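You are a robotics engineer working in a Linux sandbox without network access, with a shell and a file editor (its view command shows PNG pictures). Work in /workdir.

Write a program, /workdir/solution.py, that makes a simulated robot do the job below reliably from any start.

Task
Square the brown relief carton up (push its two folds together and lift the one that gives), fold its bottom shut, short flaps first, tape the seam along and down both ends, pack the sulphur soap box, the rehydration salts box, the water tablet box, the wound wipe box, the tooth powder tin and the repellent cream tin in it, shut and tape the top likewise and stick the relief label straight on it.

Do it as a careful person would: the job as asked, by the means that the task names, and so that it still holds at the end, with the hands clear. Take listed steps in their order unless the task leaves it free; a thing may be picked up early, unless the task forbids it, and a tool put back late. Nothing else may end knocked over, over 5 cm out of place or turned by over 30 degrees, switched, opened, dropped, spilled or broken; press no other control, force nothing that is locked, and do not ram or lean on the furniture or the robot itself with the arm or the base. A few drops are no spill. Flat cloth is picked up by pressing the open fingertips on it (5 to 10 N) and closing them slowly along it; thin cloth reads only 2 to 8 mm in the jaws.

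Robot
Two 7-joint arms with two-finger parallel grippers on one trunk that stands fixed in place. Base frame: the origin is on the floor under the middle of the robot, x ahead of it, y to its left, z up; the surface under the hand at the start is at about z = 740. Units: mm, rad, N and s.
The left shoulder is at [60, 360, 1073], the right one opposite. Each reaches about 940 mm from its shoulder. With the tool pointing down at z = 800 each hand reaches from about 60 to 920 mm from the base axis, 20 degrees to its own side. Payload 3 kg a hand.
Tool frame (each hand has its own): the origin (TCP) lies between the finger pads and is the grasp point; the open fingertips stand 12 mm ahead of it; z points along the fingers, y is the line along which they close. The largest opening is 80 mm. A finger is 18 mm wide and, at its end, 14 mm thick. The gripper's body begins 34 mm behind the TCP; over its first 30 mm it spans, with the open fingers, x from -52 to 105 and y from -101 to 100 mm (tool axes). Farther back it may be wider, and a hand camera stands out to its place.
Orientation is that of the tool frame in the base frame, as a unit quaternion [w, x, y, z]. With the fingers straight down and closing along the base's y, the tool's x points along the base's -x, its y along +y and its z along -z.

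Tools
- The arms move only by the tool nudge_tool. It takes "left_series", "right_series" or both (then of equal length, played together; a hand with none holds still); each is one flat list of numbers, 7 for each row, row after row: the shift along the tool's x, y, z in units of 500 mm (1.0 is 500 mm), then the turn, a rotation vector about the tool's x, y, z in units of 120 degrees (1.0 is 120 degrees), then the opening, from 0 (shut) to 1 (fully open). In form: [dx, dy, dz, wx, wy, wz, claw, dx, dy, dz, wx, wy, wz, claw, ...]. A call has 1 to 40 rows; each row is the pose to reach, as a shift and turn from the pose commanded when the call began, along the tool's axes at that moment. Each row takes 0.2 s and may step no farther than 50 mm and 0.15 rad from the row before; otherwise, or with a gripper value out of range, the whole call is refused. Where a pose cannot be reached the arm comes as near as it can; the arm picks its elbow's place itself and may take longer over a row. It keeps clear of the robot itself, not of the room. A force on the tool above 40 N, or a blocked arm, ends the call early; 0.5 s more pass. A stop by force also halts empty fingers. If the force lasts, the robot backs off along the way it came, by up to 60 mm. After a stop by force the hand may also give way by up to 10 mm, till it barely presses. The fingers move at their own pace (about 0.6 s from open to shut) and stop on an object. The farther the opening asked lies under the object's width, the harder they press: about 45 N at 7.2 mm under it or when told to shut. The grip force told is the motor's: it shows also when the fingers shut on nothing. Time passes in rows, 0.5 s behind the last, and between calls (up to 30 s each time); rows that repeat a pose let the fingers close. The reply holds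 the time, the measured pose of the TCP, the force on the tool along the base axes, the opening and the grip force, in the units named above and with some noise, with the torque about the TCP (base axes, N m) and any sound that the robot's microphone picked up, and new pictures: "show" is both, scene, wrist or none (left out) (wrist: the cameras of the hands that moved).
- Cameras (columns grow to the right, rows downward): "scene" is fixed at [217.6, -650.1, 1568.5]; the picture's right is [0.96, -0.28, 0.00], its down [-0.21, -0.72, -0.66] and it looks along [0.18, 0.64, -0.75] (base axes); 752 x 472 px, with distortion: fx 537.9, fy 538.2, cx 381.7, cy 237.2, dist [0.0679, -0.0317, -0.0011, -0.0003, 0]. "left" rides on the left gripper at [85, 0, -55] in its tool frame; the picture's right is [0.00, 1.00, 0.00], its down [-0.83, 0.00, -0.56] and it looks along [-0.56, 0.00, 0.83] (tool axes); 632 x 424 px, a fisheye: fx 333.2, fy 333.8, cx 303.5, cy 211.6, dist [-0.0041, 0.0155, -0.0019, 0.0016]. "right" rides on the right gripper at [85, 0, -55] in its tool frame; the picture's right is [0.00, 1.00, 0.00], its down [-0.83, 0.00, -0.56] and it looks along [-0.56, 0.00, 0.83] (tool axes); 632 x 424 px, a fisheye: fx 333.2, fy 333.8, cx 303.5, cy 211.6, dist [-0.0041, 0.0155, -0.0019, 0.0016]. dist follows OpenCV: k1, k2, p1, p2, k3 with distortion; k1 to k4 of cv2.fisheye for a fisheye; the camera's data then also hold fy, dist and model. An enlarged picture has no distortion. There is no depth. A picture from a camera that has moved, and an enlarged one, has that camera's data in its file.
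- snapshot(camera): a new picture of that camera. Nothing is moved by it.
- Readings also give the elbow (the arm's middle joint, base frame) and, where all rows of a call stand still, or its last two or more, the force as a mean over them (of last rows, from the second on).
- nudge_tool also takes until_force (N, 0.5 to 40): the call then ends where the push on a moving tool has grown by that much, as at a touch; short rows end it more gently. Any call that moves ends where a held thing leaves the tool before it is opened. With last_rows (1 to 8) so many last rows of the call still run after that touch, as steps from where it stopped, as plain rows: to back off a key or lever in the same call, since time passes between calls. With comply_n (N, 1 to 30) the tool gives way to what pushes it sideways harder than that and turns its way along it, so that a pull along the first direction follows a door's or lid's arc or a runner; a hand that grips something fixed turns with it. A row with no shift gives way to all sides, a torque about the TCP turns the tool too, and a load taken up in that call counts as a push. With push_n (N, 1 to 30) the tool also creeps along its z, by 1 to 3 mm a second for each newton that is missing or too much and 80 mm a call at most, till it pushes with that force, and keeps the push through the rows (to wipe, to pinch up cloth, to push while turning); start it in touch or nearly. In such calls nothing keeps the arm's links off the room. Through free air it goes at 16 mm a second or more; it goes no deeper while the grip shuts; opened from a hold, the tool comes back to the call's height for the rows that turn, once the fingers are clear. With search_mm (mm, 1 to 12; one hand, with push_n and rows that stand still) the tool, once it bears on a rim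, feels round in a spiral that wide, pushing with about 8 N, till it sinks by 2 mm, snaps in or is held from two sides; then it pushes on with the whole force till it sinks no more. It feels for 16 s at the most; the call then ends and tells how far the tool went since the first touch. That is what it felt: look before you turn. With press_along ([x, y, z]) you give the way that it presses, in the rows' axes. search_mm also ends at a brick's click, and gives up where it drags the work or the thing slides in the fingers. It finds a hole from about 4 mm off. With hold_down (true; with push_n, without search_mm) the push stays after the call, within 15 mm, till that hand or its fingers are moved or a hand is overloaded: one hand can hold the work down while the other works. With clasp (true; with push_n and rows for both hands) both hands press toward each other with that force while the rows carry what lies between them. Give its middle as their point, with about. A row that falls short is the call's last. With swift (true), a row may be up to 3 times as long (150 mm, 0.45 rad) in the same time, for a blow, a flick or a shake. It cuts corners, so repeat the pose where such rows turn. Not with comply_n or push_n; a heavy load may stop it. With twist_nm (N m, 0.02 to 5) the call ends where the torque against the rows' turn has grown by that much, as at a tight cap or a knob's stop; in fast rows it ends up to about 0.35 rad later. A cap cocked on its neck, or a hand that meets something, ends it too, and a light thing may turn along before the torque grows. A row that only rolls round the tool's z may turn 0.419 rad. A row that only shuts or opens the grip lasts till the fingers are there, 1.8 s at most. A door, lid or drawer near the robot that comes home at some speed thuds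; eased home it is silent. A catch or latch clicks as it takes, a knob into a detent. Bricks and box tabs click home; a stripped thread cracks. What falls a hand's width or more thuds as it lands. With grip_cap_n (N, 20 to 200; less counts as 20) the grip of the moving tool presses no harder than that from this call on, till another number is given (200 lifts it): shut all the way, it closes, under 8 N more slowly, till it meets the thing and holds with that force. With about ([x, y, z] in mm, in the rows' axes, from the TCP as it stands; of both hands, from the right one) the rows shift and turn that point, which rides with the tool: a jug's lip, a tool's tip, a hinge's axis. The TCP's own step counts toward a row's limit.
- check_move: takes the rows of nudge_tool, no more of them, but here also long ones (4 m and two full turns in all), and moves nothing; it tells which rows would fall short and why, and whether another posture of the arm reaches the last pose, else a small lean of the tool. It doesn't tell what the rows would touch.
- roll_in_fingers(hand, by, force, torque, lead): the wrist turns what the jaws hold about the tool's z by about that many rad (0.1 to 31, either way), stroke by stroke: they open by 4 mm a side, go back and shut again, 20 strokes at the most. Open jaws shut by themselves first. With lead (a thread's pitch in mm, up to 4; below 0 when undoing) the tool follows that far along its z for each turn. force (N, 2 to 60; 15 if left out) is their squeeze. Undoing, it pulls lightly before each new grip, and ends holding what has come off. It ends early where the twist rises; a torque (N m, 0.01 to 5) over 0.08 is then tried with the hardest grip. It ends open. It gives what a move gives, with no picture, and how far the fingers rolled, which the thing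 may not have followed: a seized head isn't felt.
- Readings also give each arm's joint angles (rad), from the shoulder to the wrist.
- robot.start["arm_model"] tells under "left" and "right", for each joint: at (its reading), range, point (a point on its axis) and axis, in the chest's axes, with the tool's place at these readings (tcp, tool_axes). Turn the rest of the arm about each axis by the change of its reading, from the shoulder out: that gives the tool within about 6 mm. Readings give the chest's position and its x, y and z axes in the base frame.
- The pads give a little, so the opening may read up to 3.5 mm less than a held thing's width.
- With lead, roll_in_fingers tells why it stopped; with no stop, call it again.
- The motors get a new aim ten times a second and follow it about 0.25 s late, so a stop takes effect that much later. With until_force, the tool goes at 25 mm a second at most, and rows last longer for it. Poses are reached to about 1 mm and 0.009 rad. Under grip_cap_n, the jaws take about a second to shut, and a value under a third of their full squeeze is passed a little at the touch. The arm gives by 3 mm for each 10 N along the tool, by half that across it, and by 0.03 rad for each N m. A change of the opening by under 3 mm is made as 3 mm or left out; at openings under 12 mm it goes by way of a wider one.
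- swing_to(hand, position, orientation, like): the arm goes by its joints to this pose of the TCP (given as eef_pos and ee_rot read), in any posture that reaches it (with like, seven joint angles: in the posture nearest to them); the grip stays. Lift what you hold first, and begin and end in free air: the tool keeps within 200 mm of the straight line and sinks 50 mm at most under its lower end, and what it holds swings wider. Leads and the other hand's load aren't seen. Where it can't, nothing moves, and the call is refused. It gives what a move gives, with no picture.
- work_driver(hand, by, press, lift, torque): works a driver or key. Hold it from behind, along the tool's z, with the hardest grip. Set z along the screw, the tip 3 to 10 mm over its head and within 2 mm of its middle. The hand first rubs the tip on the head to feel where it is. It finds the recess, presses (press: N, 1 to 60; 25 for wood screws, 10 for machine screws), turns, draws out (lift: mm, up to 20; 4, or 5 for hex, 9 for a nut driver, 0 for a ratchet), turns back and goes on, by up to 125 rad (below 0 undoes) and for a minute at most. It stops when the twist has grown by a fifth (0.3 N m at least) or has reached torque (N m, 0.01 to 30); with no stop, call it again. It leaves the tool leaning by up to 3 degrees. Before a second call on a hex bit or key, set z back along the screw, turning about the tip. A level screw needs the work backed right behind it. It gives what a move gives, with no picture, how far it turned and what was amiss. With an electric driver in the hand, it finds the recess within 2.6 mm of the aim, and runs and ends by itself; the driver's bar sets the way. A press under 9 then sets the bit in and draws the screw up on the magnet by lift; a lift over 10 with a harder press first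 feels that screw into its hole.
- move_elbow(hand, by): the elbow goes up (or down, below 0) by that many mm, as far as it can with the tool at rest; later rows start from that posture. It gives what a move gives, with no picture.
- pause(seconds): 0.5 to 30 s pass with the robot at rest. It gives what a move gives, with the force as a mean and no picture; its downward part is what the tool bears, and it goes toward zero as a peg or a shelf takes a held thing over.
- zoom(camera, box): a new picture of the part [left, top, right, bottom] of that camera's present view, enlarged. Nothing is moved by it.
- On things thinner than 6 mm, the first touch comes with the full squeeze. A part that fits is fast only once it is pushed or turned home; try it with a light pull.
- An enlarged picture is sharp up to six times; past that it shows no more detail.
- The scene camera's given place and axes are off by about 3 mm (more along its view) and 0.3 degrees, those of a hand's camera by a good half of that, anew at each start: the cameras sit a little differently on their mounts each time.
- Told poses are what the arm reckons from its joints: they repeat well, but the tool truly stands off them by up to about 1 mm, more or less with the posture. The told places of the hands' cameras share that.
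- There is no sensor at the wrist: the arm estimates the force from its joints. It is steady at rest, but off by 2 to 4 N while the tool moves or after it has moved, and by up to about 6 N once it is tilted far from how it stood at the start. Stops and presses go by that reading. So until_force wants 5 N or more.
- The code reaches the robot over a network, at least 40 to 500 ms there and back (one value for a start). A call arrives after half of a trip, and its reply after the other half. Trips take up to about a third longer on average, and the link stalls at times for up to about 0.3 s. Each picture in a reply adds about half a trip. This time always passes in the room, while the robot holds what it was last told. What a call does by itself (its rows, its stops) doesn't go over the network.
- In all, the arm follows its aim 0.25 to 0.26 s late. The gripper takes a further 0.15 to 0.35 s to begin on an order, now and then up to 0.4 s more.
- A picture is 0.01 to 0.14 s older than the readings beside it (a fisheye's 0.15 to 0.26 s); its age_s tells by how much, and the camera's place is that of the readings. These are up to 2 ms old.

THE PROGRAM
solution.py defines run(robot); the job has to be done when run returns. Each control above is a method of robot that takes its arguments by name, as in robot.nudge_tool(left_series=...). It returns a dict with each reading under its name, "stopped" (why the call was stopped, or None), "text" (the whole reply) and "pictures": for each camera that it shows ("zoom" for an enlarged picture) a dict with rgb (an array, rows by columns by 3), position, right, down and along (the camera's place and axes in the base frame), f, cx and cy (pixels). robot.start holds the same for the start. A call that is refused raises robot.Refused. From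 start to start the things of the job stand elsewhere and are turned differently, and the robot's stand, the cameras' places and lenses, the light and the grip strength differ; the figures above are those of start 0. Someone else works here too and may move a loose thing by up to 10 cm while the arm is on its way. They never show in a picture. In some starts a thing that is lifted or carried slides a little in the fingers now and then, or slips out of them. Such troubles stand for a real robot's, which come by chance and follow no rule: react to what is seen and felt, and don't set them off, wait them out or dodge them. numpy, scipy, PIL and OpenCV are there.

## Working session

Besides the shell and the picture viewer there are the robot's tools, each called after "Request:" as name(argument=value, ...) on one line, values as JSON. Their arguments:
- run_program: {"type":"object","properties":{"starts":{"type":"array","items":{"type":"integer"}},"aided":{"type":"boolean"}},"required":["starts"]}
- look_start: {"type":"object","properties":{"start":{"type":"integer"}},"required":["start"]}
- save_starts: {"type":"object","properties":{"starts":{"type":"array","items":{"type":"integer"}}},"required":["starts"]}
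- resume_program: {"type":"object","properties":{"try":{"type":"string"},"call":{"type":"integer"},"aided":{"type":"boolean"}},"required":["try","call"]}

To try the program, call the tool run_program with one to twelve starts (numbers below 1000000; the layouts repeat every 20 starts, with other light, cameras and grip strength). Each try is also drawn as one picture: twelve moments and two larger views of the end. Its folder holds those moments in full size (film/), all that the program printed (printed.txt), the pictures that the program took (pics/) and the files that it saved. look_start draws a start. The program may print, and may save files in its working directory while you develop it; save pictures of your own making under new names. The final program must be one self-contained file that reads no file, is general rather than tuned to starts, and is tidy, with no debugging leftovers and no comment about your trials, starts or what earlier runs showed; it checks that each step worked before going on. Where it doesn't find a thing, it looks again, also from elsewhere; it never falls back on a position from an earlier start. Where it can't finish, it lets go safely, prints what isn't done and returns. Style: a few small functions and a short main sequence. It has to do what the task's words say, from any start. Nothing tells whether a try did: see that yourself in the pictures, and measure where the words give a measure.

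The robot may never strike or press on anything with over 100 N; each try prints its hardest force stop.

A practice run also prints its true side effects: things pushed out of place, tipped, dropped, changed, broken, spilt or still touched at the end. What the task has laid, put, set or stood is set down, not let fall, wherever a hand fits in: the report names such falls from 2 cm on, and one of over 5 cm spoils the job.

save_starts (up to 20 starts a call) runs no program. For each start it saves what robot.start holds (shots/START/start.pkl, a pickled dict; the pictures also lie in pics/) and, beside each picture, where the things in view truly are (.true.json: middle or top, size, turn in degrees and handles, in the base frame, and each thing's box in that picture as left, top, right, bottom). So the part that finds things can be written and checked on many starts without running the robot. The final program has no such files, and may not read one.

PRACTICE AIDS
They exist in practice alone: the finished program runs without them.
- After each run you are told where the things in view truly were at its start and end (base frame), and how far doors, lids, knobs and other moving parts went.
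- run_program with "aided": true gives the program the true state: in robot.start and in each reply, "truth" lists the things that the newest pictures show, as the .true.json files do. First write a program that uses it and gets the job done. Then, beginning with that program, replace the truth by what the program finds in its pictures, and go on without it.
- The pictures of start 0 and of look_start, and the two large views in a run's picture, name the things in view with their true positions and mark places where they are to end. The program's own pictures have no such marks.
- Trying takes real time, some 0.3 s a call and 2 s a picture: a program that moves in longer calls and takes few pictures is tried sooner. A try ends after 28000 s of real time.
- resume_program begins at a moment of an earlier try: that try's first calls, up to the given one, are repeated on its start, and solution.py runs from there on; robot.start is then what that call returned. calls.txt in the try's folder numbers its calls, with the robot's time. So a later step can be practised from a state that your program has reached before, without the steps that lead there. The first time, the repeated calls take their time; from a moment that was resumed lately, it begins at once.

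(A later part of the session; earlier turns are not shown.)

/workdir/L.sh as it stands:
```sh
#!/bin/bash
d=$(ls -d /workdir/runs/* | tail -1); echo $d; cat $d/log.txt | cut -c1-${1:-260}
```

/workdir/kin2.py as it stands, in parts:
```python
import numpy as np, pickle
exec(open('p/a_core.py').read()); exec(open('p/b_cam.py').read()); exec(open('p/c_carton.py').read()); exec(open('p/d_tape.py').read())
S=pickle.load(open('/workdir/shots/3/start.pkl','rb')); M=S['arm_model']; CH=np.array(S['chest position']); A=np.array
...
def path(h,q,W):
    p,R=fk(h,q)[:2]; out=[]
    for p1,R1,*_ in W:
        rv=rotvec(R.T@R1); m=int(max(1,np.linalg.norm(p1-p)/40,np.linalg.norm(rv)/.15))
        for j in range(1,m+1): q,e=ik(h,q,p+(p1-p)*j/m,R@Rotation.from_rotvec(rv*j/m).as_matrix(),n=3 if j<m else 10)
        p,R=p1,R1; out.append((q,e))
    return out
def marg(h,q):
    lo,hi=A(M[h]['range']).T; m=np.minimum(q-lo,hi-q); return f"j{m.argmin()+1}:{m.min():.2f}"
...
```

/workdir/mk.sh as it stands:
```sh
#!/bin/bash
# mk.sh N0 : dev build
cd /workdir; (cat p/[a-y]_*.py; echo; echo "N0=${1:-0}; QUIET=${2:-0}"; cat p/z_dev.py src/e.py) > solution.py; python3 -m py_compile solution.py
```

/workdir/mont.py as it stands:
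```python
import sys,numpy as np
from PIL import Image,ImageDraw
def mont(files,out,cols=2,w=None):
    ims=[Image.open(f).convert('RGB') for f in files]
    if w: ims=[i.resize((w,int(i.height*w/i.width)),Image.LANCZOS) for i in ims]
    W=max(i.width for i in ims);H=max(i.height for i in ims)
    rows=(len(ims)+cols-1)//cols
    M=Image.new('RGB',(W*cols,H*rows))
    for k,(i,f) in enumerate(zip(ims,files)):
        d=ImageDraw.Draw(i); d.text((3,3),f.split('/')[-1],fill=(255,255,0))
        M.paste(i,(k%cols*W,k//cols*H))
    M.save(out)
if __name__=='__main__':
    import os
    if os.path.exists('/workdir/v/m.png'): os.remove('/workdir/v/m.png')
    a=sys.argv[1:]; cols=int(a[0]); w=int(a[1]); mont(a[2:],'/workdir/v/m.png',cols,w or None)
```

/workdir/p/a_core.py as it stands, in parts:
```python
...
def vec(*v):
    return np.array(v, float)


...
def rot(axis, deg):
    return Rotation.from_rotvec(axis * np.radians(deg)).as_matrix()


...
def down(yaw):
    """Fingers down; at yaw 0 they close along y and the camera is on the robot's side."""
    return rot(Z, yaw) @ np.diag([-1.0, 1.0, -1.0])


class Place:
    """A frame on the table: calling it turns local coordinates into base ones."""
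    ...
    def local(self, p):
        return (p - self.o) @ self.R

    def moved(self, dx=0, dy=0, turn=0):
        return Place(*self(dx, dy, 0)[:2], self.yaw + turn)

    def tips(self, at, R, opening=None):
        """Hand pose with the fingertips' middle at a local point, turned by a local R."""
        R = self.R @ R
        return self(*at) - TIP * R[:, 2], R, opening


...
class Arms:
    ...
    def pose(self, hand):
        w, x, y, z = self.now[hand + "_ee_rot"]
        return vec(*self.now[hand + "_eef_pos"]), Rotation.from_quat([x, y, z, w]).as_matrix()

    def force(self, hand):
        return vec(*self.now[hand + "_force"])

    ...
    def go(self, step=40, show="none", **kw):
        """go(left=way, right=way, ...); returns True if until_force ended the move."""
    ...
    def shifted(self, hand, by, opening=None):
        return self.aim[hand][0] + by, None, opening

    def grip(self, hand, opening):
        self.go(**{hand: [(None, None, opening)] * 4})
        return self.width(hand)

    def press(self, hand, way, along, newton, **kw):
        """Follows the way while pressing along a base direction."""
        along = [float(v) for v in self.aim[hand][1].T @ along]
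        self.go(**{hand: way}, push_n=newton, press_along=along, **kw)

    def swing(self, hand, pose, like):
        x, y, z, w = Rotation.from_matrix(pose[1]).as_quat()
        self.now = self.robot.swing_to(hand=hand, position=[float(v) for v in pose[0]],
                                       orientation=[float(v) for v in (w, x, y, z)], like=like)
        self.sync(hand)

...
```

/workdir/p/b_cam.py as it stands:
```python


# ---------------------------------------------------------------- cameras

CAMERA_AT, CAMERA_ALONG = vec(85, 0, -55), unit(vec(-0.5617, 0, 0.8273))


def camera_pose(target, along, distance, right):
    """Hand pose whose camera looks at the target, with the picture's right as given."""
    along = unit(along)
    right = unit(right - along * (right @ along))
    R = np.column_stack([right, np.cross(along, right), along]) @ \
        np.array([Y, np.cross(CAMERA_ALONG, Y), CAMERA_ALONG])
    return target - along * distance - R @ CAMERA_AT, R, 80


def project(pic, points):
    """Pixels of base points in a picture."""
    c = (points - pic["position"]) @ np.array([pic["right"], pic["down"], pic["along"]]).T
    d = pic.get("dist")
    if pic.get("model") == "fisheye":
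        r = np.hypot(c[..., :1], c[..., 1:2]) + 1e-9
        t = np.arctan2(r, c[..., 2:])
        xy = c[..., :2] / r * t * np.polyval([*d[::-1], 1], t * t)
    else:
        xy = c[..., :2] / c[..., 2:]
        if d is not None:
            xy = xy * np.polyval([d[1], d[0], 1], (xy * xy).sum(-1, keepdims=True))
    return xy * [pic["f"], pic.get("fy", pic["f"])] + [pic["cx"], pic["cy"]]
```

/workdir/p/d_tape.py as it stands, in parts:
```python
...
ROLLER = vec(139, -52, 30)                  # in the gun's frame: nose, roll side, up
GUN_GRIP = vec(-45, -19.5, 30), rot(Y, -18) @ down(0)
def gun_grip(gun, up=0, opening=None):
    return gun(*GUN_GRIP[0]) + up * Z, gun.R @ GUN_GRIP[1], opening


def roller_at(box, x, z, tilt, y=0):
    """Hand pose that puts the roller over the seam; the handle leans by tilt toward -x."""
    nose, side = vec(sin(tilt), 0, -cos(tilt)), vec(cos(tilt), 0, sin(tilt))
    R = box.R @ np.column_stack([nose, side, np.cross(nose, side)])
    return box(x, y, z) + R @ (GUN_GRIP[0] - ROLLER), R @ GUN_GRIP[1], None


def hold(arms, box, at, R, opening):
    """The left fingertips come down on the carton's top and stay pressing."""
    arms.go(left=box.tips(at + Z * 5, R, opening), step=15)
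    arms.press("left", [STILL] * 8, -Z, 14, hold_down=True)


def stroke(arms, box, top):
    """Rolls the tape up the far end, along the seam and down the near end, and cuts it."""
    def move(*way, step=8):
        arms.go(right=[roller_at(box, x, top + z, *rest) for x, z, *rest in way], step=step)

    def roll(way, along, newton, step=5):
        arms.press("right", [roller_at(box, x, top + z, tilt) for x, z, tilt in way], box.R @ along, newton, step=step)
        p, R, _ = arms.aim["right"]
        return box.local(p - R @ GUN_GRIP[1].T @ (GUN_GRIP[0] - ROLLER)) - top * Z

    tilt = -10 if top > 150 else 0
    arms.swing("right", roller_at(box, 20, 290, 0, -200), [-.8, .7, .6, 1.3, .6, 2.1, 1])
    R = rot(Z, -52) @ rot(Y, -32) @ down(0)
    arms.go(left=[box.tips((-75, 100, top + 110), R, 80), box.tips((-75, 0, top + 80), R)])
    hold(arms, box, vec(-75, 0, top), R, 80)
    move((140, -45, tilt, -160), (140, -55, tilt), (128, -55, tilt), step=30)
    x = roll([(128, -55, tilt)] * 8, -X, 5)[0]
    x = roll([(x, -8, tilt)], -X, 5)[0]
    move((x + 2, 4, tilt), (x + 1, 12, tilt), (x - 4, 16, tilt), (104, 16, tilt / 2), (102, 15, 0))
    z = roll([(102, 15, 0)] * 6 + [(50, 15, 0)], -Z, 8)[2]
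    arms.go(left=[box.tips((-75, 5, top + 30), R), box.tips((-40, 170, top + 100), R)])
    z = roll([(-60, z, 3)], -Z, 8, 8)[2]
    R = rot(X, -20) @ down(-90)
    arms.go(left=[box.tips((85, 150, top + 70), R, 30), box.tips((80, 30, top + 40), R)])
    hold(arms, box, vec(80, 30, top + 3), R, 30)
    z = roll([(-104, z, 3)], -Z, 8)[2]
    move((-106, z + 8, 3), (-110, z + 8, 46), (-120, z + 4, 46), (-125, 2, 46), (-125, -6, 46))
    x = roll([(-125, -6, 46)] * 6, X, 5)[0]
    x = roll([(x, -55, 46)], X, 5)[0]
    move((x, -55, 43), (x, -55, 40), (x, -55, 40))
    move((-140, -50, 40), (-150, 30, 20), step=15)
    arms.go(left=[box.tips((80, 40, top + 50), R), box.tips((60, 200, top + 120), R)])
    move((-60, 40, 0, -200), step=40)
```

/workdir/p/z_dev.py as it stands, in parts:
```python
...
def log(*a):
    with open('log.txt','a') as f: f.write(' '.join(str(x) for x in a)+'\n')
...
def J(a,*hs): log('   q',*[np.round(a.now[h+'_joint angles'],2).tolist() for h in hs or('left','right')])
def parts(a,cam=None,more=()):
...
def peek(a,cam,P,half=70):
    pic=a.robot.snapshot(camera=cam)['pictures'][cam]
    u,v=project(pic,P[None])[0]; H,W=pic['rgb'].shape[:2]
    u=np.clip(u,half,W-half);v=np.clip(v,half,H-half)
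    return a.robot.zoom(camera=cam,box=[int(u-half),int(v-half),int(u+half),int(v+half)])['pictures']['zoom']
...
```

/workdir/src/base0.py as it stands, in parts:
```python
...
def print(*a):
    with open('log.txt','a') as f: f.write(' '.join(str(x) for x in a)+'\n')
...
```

View /workdir/v/m.png

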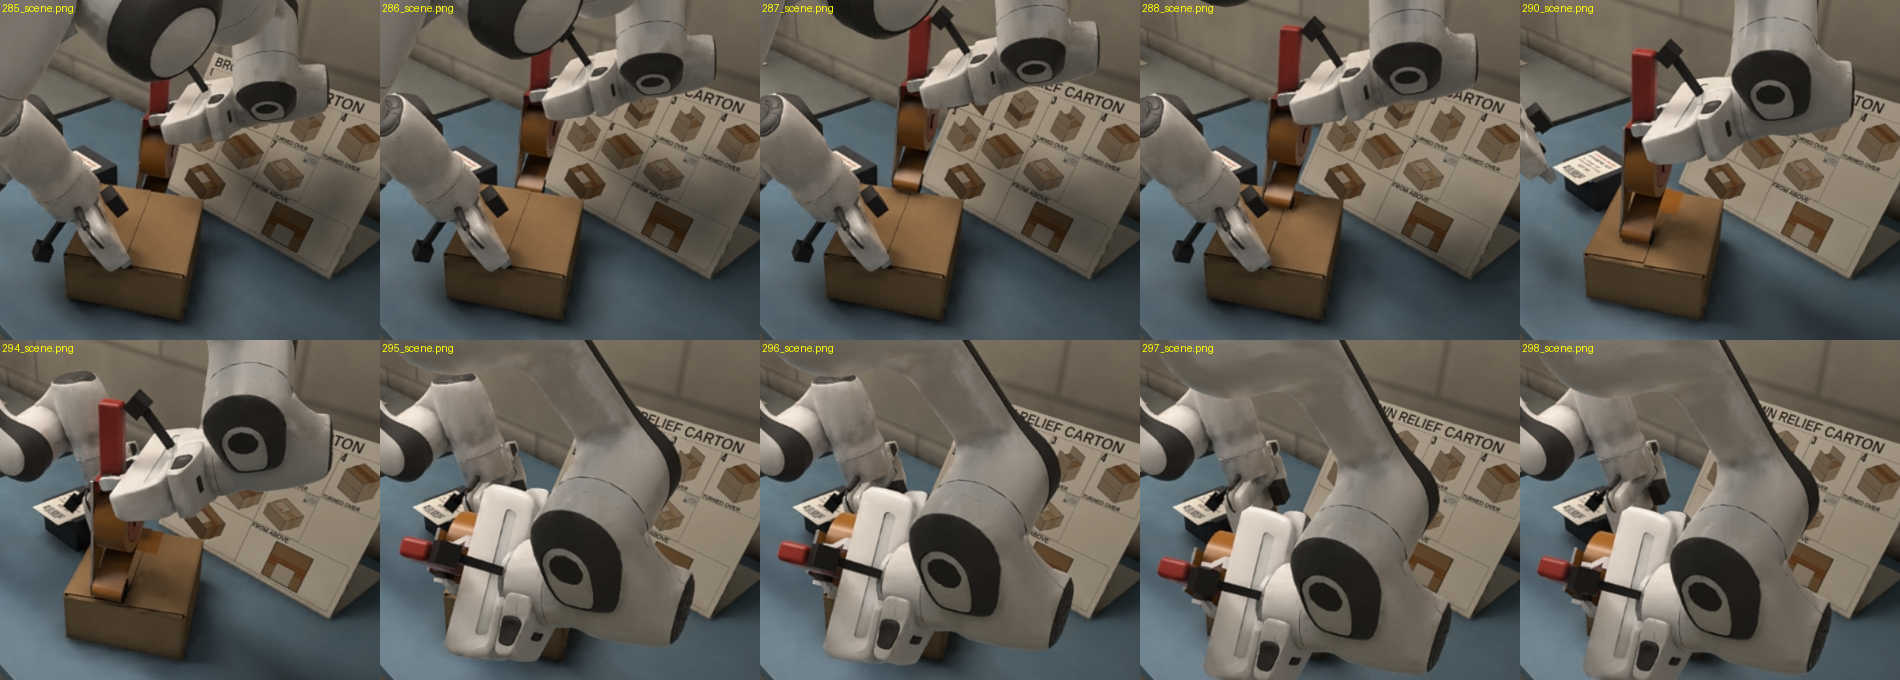

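```bash
cd /workdir; cat runs/038_start8/log.txt | cut -c1-150 | head -40; python3 - <<'E'
from PIL import Image
W=Image.new('RGB',(1600,800))
for i,n in enumerate(('288','290')):
    W.paste(Image.open(f'runs/052_start8/pics/{n}_scene.png').crop((310,160,490,340)).resize((800,800),Image.BICUBIC),(i*800,0))
W.save('v/m.png')
E
```

```text
77[459] r[645,-202,1050] F[0,-1,-1] w22.0 
      aim [128.  -0. -55.] meas [129.5  -0.9 -55.2] F [-0.5 -0.4 -0.6] M [-0.09  0.14  0.13]
78[461] r[640,-203,1050] F[3,1,-1] w22.0 
      aim [123.6  -0.  -55. ] meas [127.8  -0.4 -55.8] F [ 3.5 -0.6 -1.3] M [ 0.1  -0.37  0.25]
79[464] r[639,-204,1097] F[3,2,-2] w22.0 
      aim [122.2  -0.   -8. ] meas [127.4  -0.4  -9.4] F [ 3.7 -0.1 -2.4] M [ 0.17 -0.44  0.08]
80[467] r[593,-228,1129] F[2,1,1] w22.0 
   80 TEXT ['heard: rip']
      aim [102.   0.  15.] meas [100.9  -1.   15.8] F [ 2.3 -0.4  1.2] M [0.23 0.26 0.1 ]
81[470] r[574,-239,1129] F[0,1,3] w22.0 
   81 TEXT ['heard: rip']
      aim [80. -0. 14.] meas [79.  -1.  15.5] F [0.7 0.9 2.6] M [ 0.    0.18 -0.03]
82[473] l[357,-156,1030] F[1,0,-1] 
83[477] r[442,-309,1131] F[1,1,4] w22.0 
   83 TEXT ['heard: rip, rip, rip']
      aim [-60.    0.   14.4] meas [-60.1  -0.9  15.8] F [1.7 0.2 4.5] M [-0.16  0.22  0.16]
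84[482] l[528,-222,971] F[1,-1,-1] 
85[484] l[529,-223,943] F[1,0,5] 
86[486] l[529,-223,943] F[1,2,13] 
87[489] r[402,-330,1130] F[1,2,7] w22.0 
   87 TEXT ['heard: rip']
      aim [-104.     0.    14.2] meas [-105.2   -0.6   15.7] F [2.  0.8 6.9] M [-0.09  0.38  0.2 ]
88[495] r[266,-402,1075] F[-2,0,-2] w22.0 
   88 TEXT ['heard: rip']
      aim [-125.    0.   -6.] meas [-127.9   -0.7   -7.5] F [-1.4  0.8 -1.6] M [-0.01  0.79  0.07]
89[497] r[267,-401,1075] F[-3,-1,-2] w22.0 
      aim [-123.6    0.    -6. ] meas [-127.4   -0.3   -8.1] F [-3.   0.3 -1.6] M [-0.08  1.02  0.02]
90[499] r[269,-400,1026] F[-3,-2,1] w22.0 
   90 TEXT ['heard: rip']
      aim [-122.    0.  -55.] meas [-125.8   -0.2  -56.5] F [-3.8  0.1  0.9] M [-0.19  1.22  0.1 ]
   q [0.62, 0.62, 0.31, 1.66, -0.19, 0.55, -0.09] [-0.84, -0.21, 0.06, 2.67, 0.56, 1.94, -0.47]
   T C[427,-208,881] y-152 t90 | I[473,-294,921] | fbf 90 | kbf 90 | kw 88 | lbf 90 | lw 92 | rbf 90 | red tape gun [309,-378,1004] y28 t90 
91[501] r[283,-393,1037] F[-5,-2,-1] w22.3 
   91 TEXT ['heard: snap']
      aim [-122.    0.  -55.] meas [-126.2    0.3  -55.9] F [-5.8  0.4 -1.2] M [-0.02  0.96  0.21]
92[502] r[295,-387,1046] F[-11,-7,6] w22.3 
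      aim [-122.   -0.  -55.] meas [-128.5    1.   -54.9] F [-12.7  -0.7   5.9] M [0.19 1.03 0.28]
93[504] r[307,-380,1054] F[-13,-8,13] w22.9 
      aim [-122.    0.  -55.] meas [-129.4    1.5  -52.7] F [-15.6  -1.2  13.3] M [0.26 1.   0.27]
94[506] r[286,-391,1050] F[1,0,-1] w22.0 
```

View /workdir/v/m.png

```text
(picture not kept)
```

```bash
cd /workdir; python3 - <<'E'
s=open('p/d_tape.py').read()
s=s.replace("move((140, -45, tilt, -160), (140, -55, tilt), (128, -55, tilt), step=30)","move((132, 50, 0, -60), (132, 30, tilt), (132, -55, tilt), (128, -55, tilt), step=30)")
open('p/d_tape.py','w').write(s)
E
grep -n "132, 50" p/d_tape.py; cat > src/e.py <<'E'
def main(a):
    box=Place(473,-286,30); top=96.5; arms=a
    def rep(x):
        p,R=a.pose('right'); log('     roller',(box.local(p-R@GUN_GRIP[1].T@(GUN_GRIP[0]-ROLLER))-top*Z).round(1),'F',(box.R.T@a.force('right')).round(1),'M',(box.R.T@vec(*a.now['right_torque'])).round(2))
        peek(a,'scene',box(x,0,top+20),55)
    def move(*way, step=8):
        arms.go(right=[roller_at(box, x, top + z, *rest) for x, z, *rest in way], step=step)
    def roll(way, along, newton, step=5):
        arms.press("right", [roller_at(box, x, top + z, tilt) for x, z, tilt in way], box.R @ along, newton, step=step)
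        p, R, _ = arms.aim["right"]; rep(way[-1][0])
        return box.local(p - R @ GUN_GRIP[1].T @ (GUN_GRIP[0] - ROLLER)) - top * Z
    tilt=0; R = rot(Z, -52) @ rot(Y, -32) @ down(0); a.aim['left']=(*a.pose('left'),80)
    move((132, 50, 0, -60), (132, 30, tilt), (132, -55, tilt), (128, -55, tilt), step=30)
    x = roll([(128, -55, tilt)] * 8, -X, 5)[0]
    x = roll([(x, -8, tilt)], -X, 5)[0]
    move((x + 2, 4, tilt), (x + 1, 12, tilt), (x - 4, 16, tilt), (104, 16, tilt / 2), (102, 15, 0))
    z = roll([(102, 15, 0)] * 6 + [(50, 15, 0)], -Z, 8)[2]; parts(a,'scene',more=['gun'])
    arms.go(left=[box.tips((-75, 5, top + 30), R), box.tips((-40, 170, top + 100), R)]); rep(50); parts(a,'scene',more=['gun'])
    for x in(20,-20,-60): z = roll([(x, z, 1)], -Z, 8, 8)[2]; parts(a,'scene',more=['gun'])
E
./mk.sh 229
```

```text
41:    move((132, 50, 0, -60), (132, 30, tilt), (132, -55, tilt), (128, -55, tilt), step=30)
```

Request:
resume_program(try="052_start8", call=229, aided=true)

```text
start 8: the program ran to its end; ended at 963 s after 28 calls; force stops 0; side effects: relief gun is still touched; picture: runs/053_start8/film.png
truly, at the start (base frame, mm): brown relief carton middle [403.0, -235.0, 742.0], turned -90.0 degrees; sulphur soap box middle [279.0, -74.0, 754.0], turned 87.0 degrees; brown relief carton inside top [363.0, -235.0, 838.0], turned -90.0 degrees; rehydration salts box middle [400.0, 62.0, 756.0], turned -102.0 degrees; water tablet box middle [271.0, 114.0, 752.0], turned 140.0 degrees; wound wipe box middle [604.0, 161.0, 755.0], turned -171.0 degrees; tooth powder tin middle [418.0, 173.0, 757.0], turned -168.0 degrees; repellent cream tin middle [504.0, 170.0, 754.0], turned 111.0 degrees; relief label middle [516.0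, -34.0, 815.0], turned -90.0 degrees; carton leaflet middle [757.0, -330.0, 873.0], turned -90.0 degrees; label feeder middle [544.0, -34.0, 777.0], turned -90.0 degrees; brown relief carton back top flap middle [497.0, -425.0, 752.0], turned to 0.0 degrees (shut 90.0, open 0.0); brown relief carton left top flap middle [493.0, -220.0, 749.0], turned to 0.0 degrees (shut 90.0, open 0.0); brown relief carton right top flap middle [493.0, -440.0, 745.0], turned to -0.0 degrees (shut 90.0, open 0.0); brown relief carton front top flap middle [497.0, -235.0, 742.0], turned to 0.0 degrees (shut 90.0, open 0.0); brown relief carton back wall middle [403.0, -425.0, 752.0], turned to 178.0 degrees (shut 90.0, open 0.0)
truly, at the end (base frame, mm): brown relief carton middle [422.0, -219.0, 787.0], turned 36.0 degrees; relief label middle [516.0, -34.0, 815.0], turned -90.0 degrees; red tape gun middle [461.0, -291.0, 988.0], turned 83.0 degrees; brown relief carton front top flap middle [450.0, -258.0, 833.0], turned to 90.3 degrees (shut 90.0, open 0.0); brown relief carton left top flap middle [425.0, -337.0, 829.0], turned to 90.0 degrees (shut 90.0, open 0.0); brown relief carton back top flap middle [502.0, -340.0, 833.0], turned to 90.2 degrees (shut 90.0, open 0.0); brown relief carton right top flap middle [527.0, -261.0, 829.0], turned to 90.0 degrees (shut 90.0, open 0.0); brown relief carton left wall middle [385.0, -364.0, 787.0], turned to 91.6 degrees (shut 90.0, open 0.0); brown relief carton back wall middle [531.0, -379.0, 787.0], turned to 88.4 degrees (shut 90.0, open 0.0); brown relief carton right wall middle [567.0, -234.0, 787.0], turned to 91.6 degrees (shut 90.0, open 0.0); label feeder middle [544.0, -34.0, 777.0], turned -90.0 degrees; brown relief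 carton back bottom flap middle [502.0, -340.0, 742.0], turned to 90.0 degrees (shut 90.0, open 0.0); carton leaflet middle [758.0, -330.0, 873.0], turned -90.0 degrees
truly, parts that move: brown relief carton back top flap turns from 90 (shut) to 0 (open) degrees: 0 at the start, 0 to 90.2 on the way, 90.2 at the end; brown relief carton left top flap turns from 90 (shut) to 0 (open) degrees: 0 at the start, 0 to 90 on the way, 90 at the end; brown relief carton right top flap turns from 90 (shut) to 0 (open) degrees: -0 at the start, -0 to 90 on the way, 90 at the end; brown relief carton front top flap turns from 90 (shut) to 0 (open) degrees: 0 at the start, 0 to 90.3 on the way, 90.3 at the end; brown relief carton back wall turns from 90 (shut) to 0 (open) degrees: 178 at the start, 88.4 to 178 on the way, 88.4 at the end; brown relief carton left wall turns from 90 (shut) to 0 (open) degrees: 91.6 at the start, 91.6 to 91.6 on the way, 91.6 at the end; brown relief carton right bottom flap turns from 90 (shut) to 0 (open) degrees: 89.8 at the start, 89.8 to 89.8 on the way, 89.8 at the end; brown relief carton right wall turns from 90 (shut) to 0 (open) degrees: 91.6 at the start, 91.6 to 91.6 on the way, 91.6 at the end
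```

```bash
cd /workdir; ./L.sh 200; python3 mont.py 4 400 $(ls $(ls -d runs/* | tail -1)/pics/*zoom.png | tail -7)
```

```text
/workdir/runs/053_start8
230[937] r[612,-206,964] F[1,1,-1] w22.0 
231[939] r[609,-208,964] F[1,1,-1] w22.0 
     roller [124.7  -0.7 -56.3] F [ 1.3  0.3 -1.2] M [-0.08  0.21  0.08]
234[942] r[604,-210,1012] F[2,3,-3] w22.0 
     roller [122.   -0.4  -9.3] F [ 3.   1.7 -2.6] M [ 0.2  -0.58  0.03]
237[946] r[590,-219,1034] F[0,0,-1] w22.0 
238[950] r[545,-245,1033] F[1,2,6] w22.0 
   238 TEXT ['heard: rip, rip, rip']
     roller [49.7 -0.4 12.8] F [1.8 0.8 5.6] M [0.12 0.22 0.12]
   T C[422,-219,787] y36 t90 | ftf 90 | ktf 90 | kw 88 | ltf 90 | lw 92 | rbf 90 | red tape gun [559,-234,988] y140 t91  | rtf 90 | rw 92
242[953] l[348,-155,938] F[1,0,0] 
     roller [49.4 -0.8 12.8] F [1.2 0.7 6.1] M [-0.    0.26  0.06]
   T C[422,-219,787] y36 t90 | ftf 90 | ktf 90 | kw 88 | ltf 90 | lw 92 | rbf 90 | red tape gun [559,-235,988] y153 t91  | rtf 90 | rw 92
246[956] r[515,-261,1033] F[0,1,8] w22.0 
   246 TEXT ['heard: rip']
     roller [17.5 -0.2 12.5] F [1.  0.7 8.3] M [-0.07  0.46  0.04]
   T C[422,-219,787] y36 t90 | ftf 90 | ktf 90 | kw 88 | ltf 90 | lw 92 | rbf 90 | red tape gun [530,-251,988] y87 t91  | rtf 90 | rw 92
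250[959] r[481,-282,1033] F[2,1,8] w22.0 
   250 TEXT ['heard: rip']
     roller [-21.5  -0.5  12.6] F [ 1.7 -0.3  8.1] M [0.1  0.17 0.2 ]
   T C[422,-219,787] y36 t90 | ftf 90 | ktf 90 | kw 88 | ltf 90 | lw 92 | red tape gun [496,-271,988] y80 t91  | rtf 90 | rw 92
254[962] r[446,-302,1033] F[2,2,7] w22.0 
     roller [-62.   -0.7  12.5] F [2.3 0.8 6.8] M [0.1  0.41 0.31]
   T C[422,-219,787] y36 t90 | ftf 90 | kbf 90 | ktf 90 | kw 88 | ltf 90 | lw 92 | red tape gun [461,-291,988] y83 t91  | rtf 90 | rw 92
```

View /workdir/v/m.png

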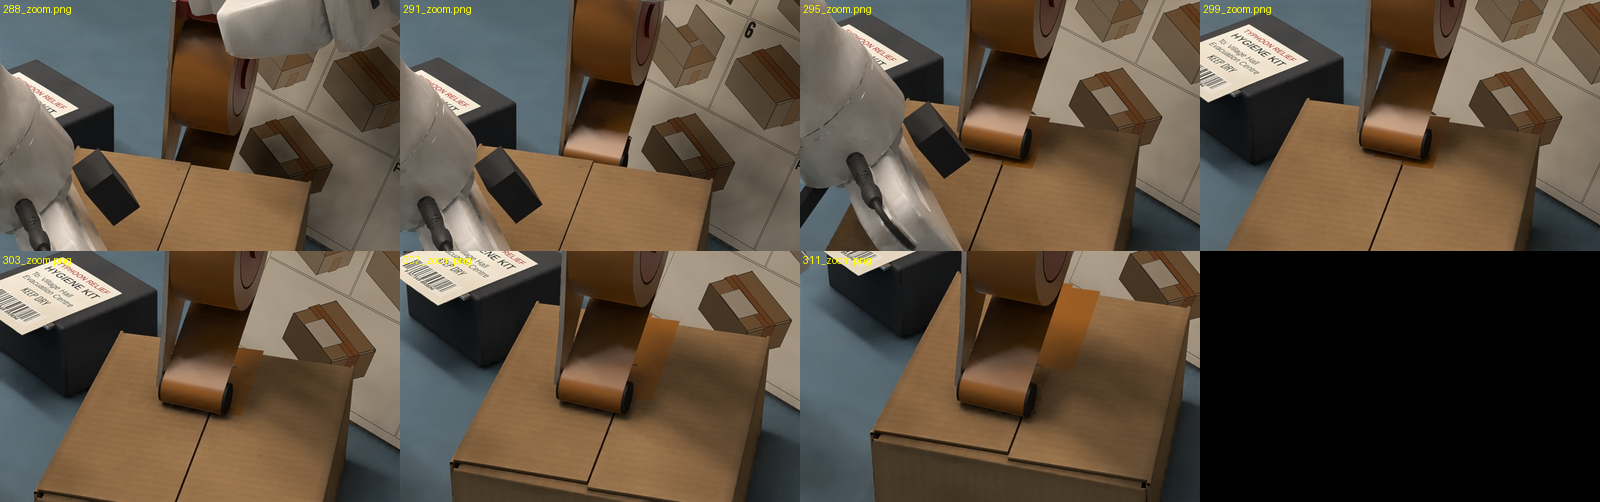

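```bash
cd /workdir; python3 - <<'E'
s=open('p/d_tape.py').read()
a=s.index('    arms.swing("right", roller_at(box, 20'); b=s.index('    move((132, 50')
s=s[:a]+'''    arms.swing("right", roller_at(box, 20, 290, 0, -200), [-.8, .7, .6, 1.3, .6, 2.1, 1])
'''+s[b:]
s=s.replace('''arms.go(left=[box.tips((-75, 5, top + 30), R), box.tips((-40, 170, top + 100), R)])''','''arms.go(left=[arms.shifted("left", 30 * Z), arms.shifted("left", box.R @ vec(35, 170, 100))])''')
s=s.replace('''def stroke(''','''def flatten(arms, box, top):
    """Pushes both long flaps down and holds them, leaning clear of the right arm."""
    R = rot(Y, -30) @ down(0)
    arms.go(left=[box.tips((-40, 100, top + 130), R, 80), box.tips((-40, 0, top + 80), R)])
    arms.go(left=box.tips((-40, 0, top + 7), R), step=15); parts(arms,'scene')
    hold(arms, box, vec(-72, 0, top + 2), rot(Z, -52) @ R, 80)


def stroke(''')
open('p/d_tape.py','w').write(s)
E
cat > src/e.py <<'E'
def main(a):
    box=Place(473,-286,30); gun=Place(429,-653,2); top=96.5
    a.go(left=box.tips((0,250,280),down(-90),80),right=gun_grip(gun,300,60))
    flatten(a,box,top); parts(a,'scene')
    c=a.robot.truth['brown relief carton']; box=Place(*c['centre'][:2],c['yaw']).moved(0,-95.5)
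    a.go(right=[gun_grip(gun,50)]); a.go(right=gun_grip(gun),step=15); a.grip('right',0)
    a.go(right=gun_grip(gun,40),step=10); a.go(right=gun_grip(gun,250))
    stroke(a,box,top); parts(a,'scene',more=['gun'])
    a.go(right=[gun_grip(gun,200),gun_grip(gun,20)])
    a.go(right=gun_grip(gun,1),step=5); a.grip('right',60); a.go(right=gun_grip(gun,200)); parts(a,'scene',more=['gun'])
    peek(a,'scene',box(0,0,70),90)
E
./mk.sh 219
```

```text
(no output)
```

Request:
resume_program(try="050_start8", call=218, aided=true)

```text
start 8: the program ran to its end; ended at 997 s after 40 calls; force stops 0; side effects: none; picture: runs/054_start8/film.png
truly, at the start (base frame, mm): brown relief carton middle [403.0, -235.0, 742.0], turned -90.0 degrees; sulphur soap box middle [279.0, -74.0, 754.0], turned 87.0 degrees; brown relief carton inside top [363.0, -235.0, 838.0], turned -90.0 degrees; rehydration salts box middle [400.0, 62.0, 756.0], turned -102.0 degrees; water tablet box middle [271.0, 114.0, 752.0], turned 140.0 degrees; wound wipe box middle [604.0, 161.0, 755.0], turned -171.0 degrees; tooth powder tin middle [418.0, 173.0, 757.0], turned -168.0 degrees; repellent cream tin middle [504.0, 170.0, 754.0], turned 111.0 degrees; relief label middle [516.0, -34.0, 815.0], turned -90.0 degrees; carton leaflet middle [757.0, -330.0, 873.0], turned -90.0 degrees; label feeder middle [544.0, -34.0, 777.0], turned -90.0 degrees; brown relief carton back top flap middle [497.0, -425.0, 752.0], turned to 0.0 degrees (shut 90.0, open 0.0); brown relief carton left top flap middle [493.0, -220.0, 749.0], turned to 0.0 degrees (shut 90.0, open 0.0); brown relief carton right top flap middle [493.0, -440.0, 745.0], turned to -0.0 degrees (shut 90.0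, open 0.0); brown relief carton front top flap middle [497.0, -235.0, 742.0], turned to 0.0 degrees (shut 90.0, open 0.0); brown relief carton back wall middle [403.0, -425.0, 752.0], turned to 178.0 degrees (shut 90.0, open 0.0)
truly, at the end (base frame, mm): brown relief carton middle [424.0, -204.0, 787.0], turned 29.0 degrees; rehydration salts box middle [453.0, -352.0, 763.0], turned -152.0 degrees; relief label middle [516.0, -34.0, 815.0], turned -90.0 degrees; brown relief carton front top flap middle [447.0, -246.0, 833.0], turned to 90.2 degrees (shut 90.0, open 0.0); red tape gun middle [430.0, -654.0, 769.0], turned 2.0 degrees; label feeder middle [544.0, -34.0, 777.0], turned -90.0 degrees; brown relief carton right top flap middle [523.0, -259.0, 829.0], turned to 90.0 degrees (shut 90.0, open 0.0); brown relief carton left top flap middle [413.0, -322.0, 829.0], turned to 90.0 degrees (shut 90.0, open 0.0); brown relief carton back top flap middle [489.0, -335.0, 833.0], turned to 90.1 degrees (shut 90.0, open 0.0); brown relief carton left wall middle [370.0, -344.0, 787.0], turned to 91.6 degrees (shut 90.0, open 0.0); brown relief carton left bottom flap middle [413.0, -322.0, 745.0], turned to 89.8 degrees (shut 90.0, open 0.0); brown relief carton back bottom flap middle [489.0, -335.0, 742.0], turned to 90.0 degrees (shut 90.0, open 0.0); brown relief carton back wall middle [512.0, -377.0, 787.0], turned to 88.4 degrees (shut 90.0, open 0.0); carton leaflet middle [758.0, -330.0, 873.0], turned -90.0 degrees
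truly, parts that move: brown relief carton back top flap turns from 90 (shut) to 0 (open) degrees: 0 at the start, 0 to 90.2 on the way, 90.1 at the end; brown relief carton left top flap turns from 90 (shut) to 0 (open) degrees: 0 at the start, 0 to 90 on the way, 90 at the end; brown relief carton right top flap turns from 90 (shut) to 0 (open) degrees: -0 at the start, -0 to 90 on the way, 90 at the end; brown relief carton front top flap turns from 90 (shut) to 0 (open) degrees: 0 at the start, 0 to 90.3 on the way, 90.2 at the end; brown relief carton back wall turns from 90 (shut) to 0 (open) degrees: 178 at the start, 88.4 to 178 on the way, 88.4 at the end; brown relief carton left wall turns from 90 (shut) to 0 (open) degrees: 91.6 at the start, 91.6 to 91.6 on the way, 91.6 at the end; brown relief carton left bottom flap turns from 90 (shut) to 0 (open) degrees: 89.8 at the start, 89.8 to 89.8 on the way, 89.8 at the end; brown relief carton back bottom flap turns from 90 (shut) to 0 (open) degrees: 90 at the start, 90 to 90 on the way, 90 at the end
```

```bash
cd /workdir; ./L.sh 200; python3 mont.py 1 600 $(ls $(ls -d runs/* | tail -1)/pics/*zoom.png | tail -1)
```

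```text
/workdir/runs/054_start8
220[911] l[351,-74,1031] F[2,1,-1] r[393,-659,1067] F[1,0,-1] 
221[912] l[348,-69,1032] F[1,1,0] r[385,-674,1070] F[2,0,-1] 
222[916] l[433,-309,928] F[0,0,0] 
223[918] l[434,-310,858] F[0,0,6] 
   T C[424,-202,787] y30 t90 | ftf 82 | ktf 82 | kw 88 | ltf 90 | lw 92 | rtf 90
225[920] l[407,-319,856] F[4,1,3] 
226[922] l[407,-320,850] F[3,3,14] 
   T C[424,-204,787] y28 t90 | ftf 90 | ktf 90 | kw 88 | ltf 90 | lw 92 | rtf 90
228[925] r[384,-673,820] F[2,0,0] 
229[926] r[384,-674,770] F[1,0,-2] 
230[928] r[384,-673,770] F[1,-1,-1] w22.0 
231[930] r[384,-674,810] F[2,0,-6] w22.0 
232[932] r[384,-674,1020] F[2,0,-6] w22.0 
233[936] r[609,-440,1214] F[0,2,-2] w22.0 
234[940] r[608,-213,966] F[1,0,-1] w22.0 
235[942] r[605,-214,965] F[2,1,-1] w22.0 
236[945] r[603,-215,1013] F[3,2,-3] w22.0 
237[947] r[587,-224,1036] F[1,1,-1] w22.0 
238[951] r[541,-249,1033] F[0,2,2] w22.0 
   238 TEXT ['heard: rip, rip']
239[953] l[356,-153,942] F[2,0,0] 
240[957] r[436,-306,1034] F[1,1,4] w22.0 
   240 TEXT ['heard: rip, rip, rip']
241[959] l[525,-219,884] F[1,2,1] 
242[961] l[524,-220,853] F[1,0,0] 
243[963] l[524,-220,849] F[-4,6,14] 
244[966] r[397,-326,1035] F[1,0,3] w22.0 
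   244 TEXT ['heard: rip']
245[971] r[261,-399,983] F[-1,1,0] w22.0 
   245 TEXT ['heard: rip']
246[973] r[262,-398,983] F[-4,-1,0] w22.0 
247[976] r[264,-397,934] F[-4,-2,0] w22.0 
   247 TEXT ['heard: rip, snap, rip']
248[978] r[277,-389,944] F[-6,-1,0] w22.3 
   248 TEXT ['heard: snap']
249[980] r[308,-374,1052] F[-1,1,-3] w22.0 
250[983] l[426,-79,962] F[2,0,0] 
251[985] r[540,-476,1059] F[0,1,-1] w22.0 
   T C[424,-204,787] y29 t90 | ftf 90 | ktf 90 | kw 88 | ltf 90 | lw 92 | red tape gun [554,-466,1013] y-113 t90  | rtf 90
253[990] r[385,-673,789] F[1,0,-6] w22.0 
254[992] r[384,-673,771] F[1,0,-3] w22.0 
255[994] r[384,-673,771] F[1,0,-1] 
256[996] r[385,-673,970] F[1,0,-2] 
   T C[424,-204,787] y29 t90 | ftf 90 | ktf 90 | kw 88 | ltf 90 | lw 92 | red tape gun [430,-654,769] y2 t0  | rtf 90
```

View /workdir/v/m.png

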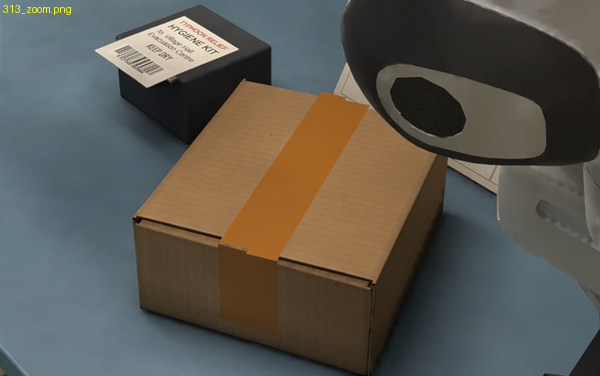

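```bash
cd /workdir; python3 mont.py 3 520 runs/003_start3/pics/017_zoom.png runs/003_start3/pics/021_zoom.png runs/003_start3/pics/024_zoom.png
```

```text
(no output)
```

View /workdir/v/m.png

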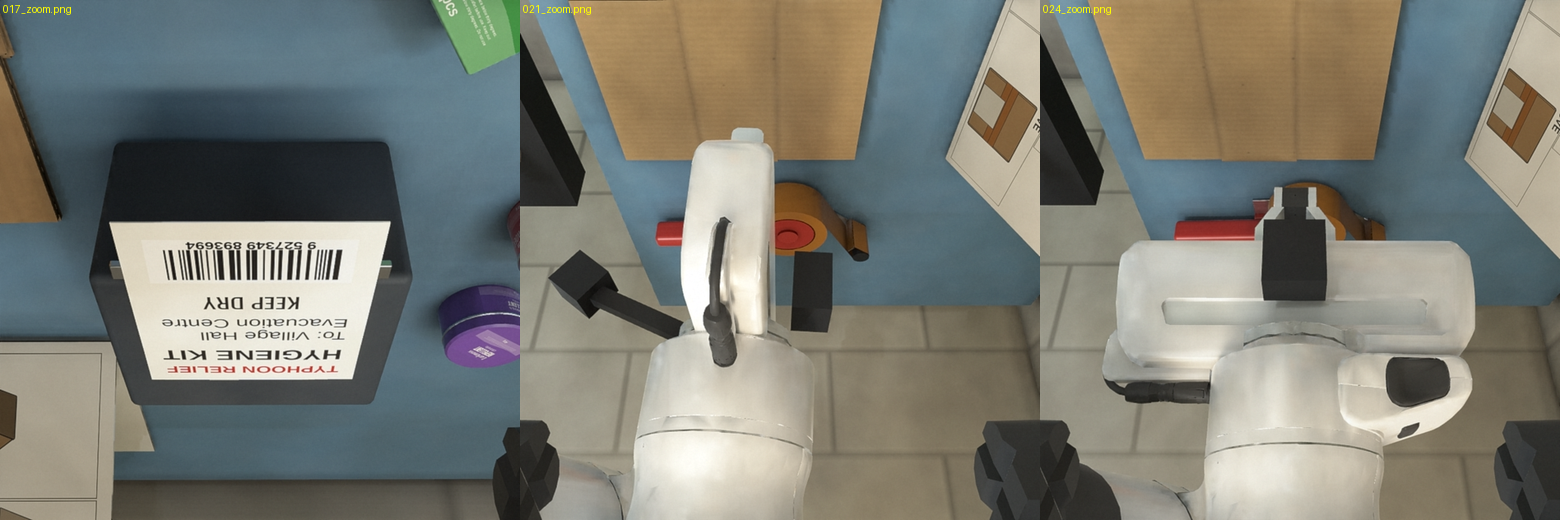

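```bash
cd /workdir; cp src/e.py src/e7.py; tail -1 runs/054_start8/calls.txt; sed -i 's/(-110, z + 8, 46), (-120, z + 4, 46), (-125, 2, 46), (-125, -6, 46)/(-110, z + 8, 52), (-120, z + 4, 52), (-125, 2, 52), (-125, -6, 52)/; s/(-125, -6, 46)\] \* 6/(-125, -6, 52)] * 6/; s/roll(\[(x, -55, 46)\]/roll([(x, -55, 52)]/' p/d_tape.py
cat > t1.py <<'E'
from kin2 import *
import itertools
lab=Place(516,-34,0); box=Place(470,-287,29)
def pinch(pl,z,az,pitch,flip=0,back=0):
    R=rot(Z,az)@rot(Y,pitch)@rot(Y,-90)@down(-90+180*flip)
    return pl.tips(vec(-40,28,z)-back*R[:,2],R,20)
for az in(-45,-60):
 for flip in(0,1):
  for q0 in([.5,.3,.3,2.2,2.3,.6,.4],[.5,.3,.3,2.2,-2.3,.6,.4],[.3,0,.3,2.5,0,.1,-1.5],[.3,0,.3,2.5,0,.1,1.5]):
    out=[]
    q=q0
    for pose in(pinch(lab,200,az,33,flip),pinch(lab,75,az,33,flip),pinch(Place(770,150,0),75,az,33,flip),pinch(box.moved(0,48),200,az,20,flip),pinch(box.moved(0,48),112,az,20,flip)):
        q,e=path('left',q,[pose])[0]; out.append(f"{marg('left',q)}/{e:.0f}")
        if len(out)==1: q1=q
    print(az,flip,q1.round(1),out)
E
python3 t1.py
```

```text
258 996.5 s zoom
-45 0 [0.4 0.1 0.3 2.4 2.9 0.3 1.6] ['j5:0.00/3', 'j5:0.00/8', 'j7:0.00/0', 'j5:0.00/157', 'j2:0.00/127']
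-45 0 [ 0.   0.1  0.7  2.4 -2.9  0.3  1.5] ['j5:0.00/8', 'j5:0.00/11', 'j5:0.00/0', 'j5:0.26/0', 'j5:0.16/0']
-45 0 [ 0.4  0.3  0.3  2.7 -0.  -0.6 -1.7] ['j6:0.00/54', 'j6:0.00/119', 'j6:0.14/0', 'j6:0.00/16', 'j6:0.00/6']
-45 0 [0.4 0.1 0.3 2.4 2.9 0.3 1.6] ['j5:0.00/3', 'j5:0.00/8', 'j7:0.00/0', 'j5:0.00/158', 'j2:0.00/127']
-45 1 [ 0.8  0.1 -0.1  2.4  2.9  0.3 -1.4] ['j5:0.00/2', 'j5:0.00/7', 'j5:0.69/0', 'j5:0.00/55', 'j5:0.00/0']
-45 1 [ 0.3  0.1  0.4  2.4 -2.9  0.3 -1.5] ['j5:0.00/8', 'j5:0.00/14', 'j5:0.00/0', 'j5:0.26/0', 'j5:0.16/0']
-45 1 [ 0.4  0.1  0.3  2.4  2.9  0.3 -1.5] ['j5:0.00/3', 'j5:0.00/8', 'j5:0.74/0', 'j5:0.00/132', 'j5:0.00/199']
-45 1 [ 0.3  0.3  0.4  2.7 -0.  -0.6  1.4] ['j6:0.00/54', 'j6:0.00/119', 'j6:0.14/0', 'j6:0.00/16', 'j6:0.00/6']
-60 0 [0.3 0.1 0.4 2.4 2.4 0.4 2. ] ['j7:0.04/0', 'j5:0.24/0', 'j7:0.00/0', 'j5:0.00/106', 'j5:0.00/124']
-60 0 [-0.5  0.3  1.2  2.3 -2.9  0.3  1.7] ['j5:0.00/23', 'j5:0.00/1', 'j5:0.01/0', 'j5:0.09/0', 'j5:0.00/1']
-60 0 [ 0.4  0.1  0.3  2.4  2.4  0.4 -3.6] ['j7:0.00/0', 'j7:0.00/1', 'j7:0.00/0', 'j5:0.00/0', 'j5:0.00/0']
-60 0 [0.3 0.1 0.4 2.4 2.4 0.4 2. ] ['j7:0.04/0', 'j5:0.24/0', 'j7:0.00/0', 'j5:0.00/104', 'j5:0.00/129']
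-60 1 [ 0.6  0.1  0.1  2.4  2.4  0.4 -1.1] ['j5:0.46/0', 'j5:0.26/0', 'j2:1.02/0', 'j5:0.00/69', 'j5:0.00/120']
-60 1 [ 0.4  0.1  0.3  2.4 -2.9  0.4 -1.1] ['j5:0.00/7', 'j5:0.00/34', 'j5:0.00/0', 'j5:0.10/0', 'j5:0.00/1']
-60 1 [ 0.3  0.1  0.4  2.4  2.4  0.4 -1.1] ['j5:0.45/0', 'j5:0.24/0', 'j2:1.02/0', 'j5:0.00/92', 'j5:0.00/140']
-60 1 [ 0.2  0.1  0.5  2.4  2.4  0.4 -1.1] ['j5:0.44/0', 'j5:0.23/0', 'j2:1.00/0', 'j5:0.00/102', 'j5:0.00/133']
```

```bash
cd /workdir; cat > src/e.py <<'E'
def pinch(pl,z,az,pitch,back=0,g=None,at=(-43,25)):
    R=rot(Z,az)@rot(Y,pitch-90)@down(-90)
    return pl.tips(vec(*at,z)-back*R[:,2],R,g)
def main(a):
    box=Place(470,-287,29); lab=Place(516,-34,0)
    def see(P=lab(-30,10,75),h=60): peek(a,'right',P,h); parts(a,more=['relief label'])
    a.go(left=lab.tips((-150,120,250),down(-135),30))
    a.go(right=[((500,-350,1100),down(90),80),camera_pose(lab(-40,0,75),vec(0,1,-.55),270,-X)]); J(a); see()
    a.go(left=[pinch(lab,150,-45,45,60,30),pinch(lab,68,-45,45,45,30)]); J(a); see()
    a.go(left=[pinch(lab,68,-45,45,0,30)],step=8); see()
    a.grip('left',0); see()
    a.go(left=[pinch(lab,90,-45,45)],step=5); see()
    a.go(left=[pinch(lab,140,-45,40)],step=10); see(lab(-10,10,110),90)
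E
./mk.sh 256
```

```text
(no output)
```

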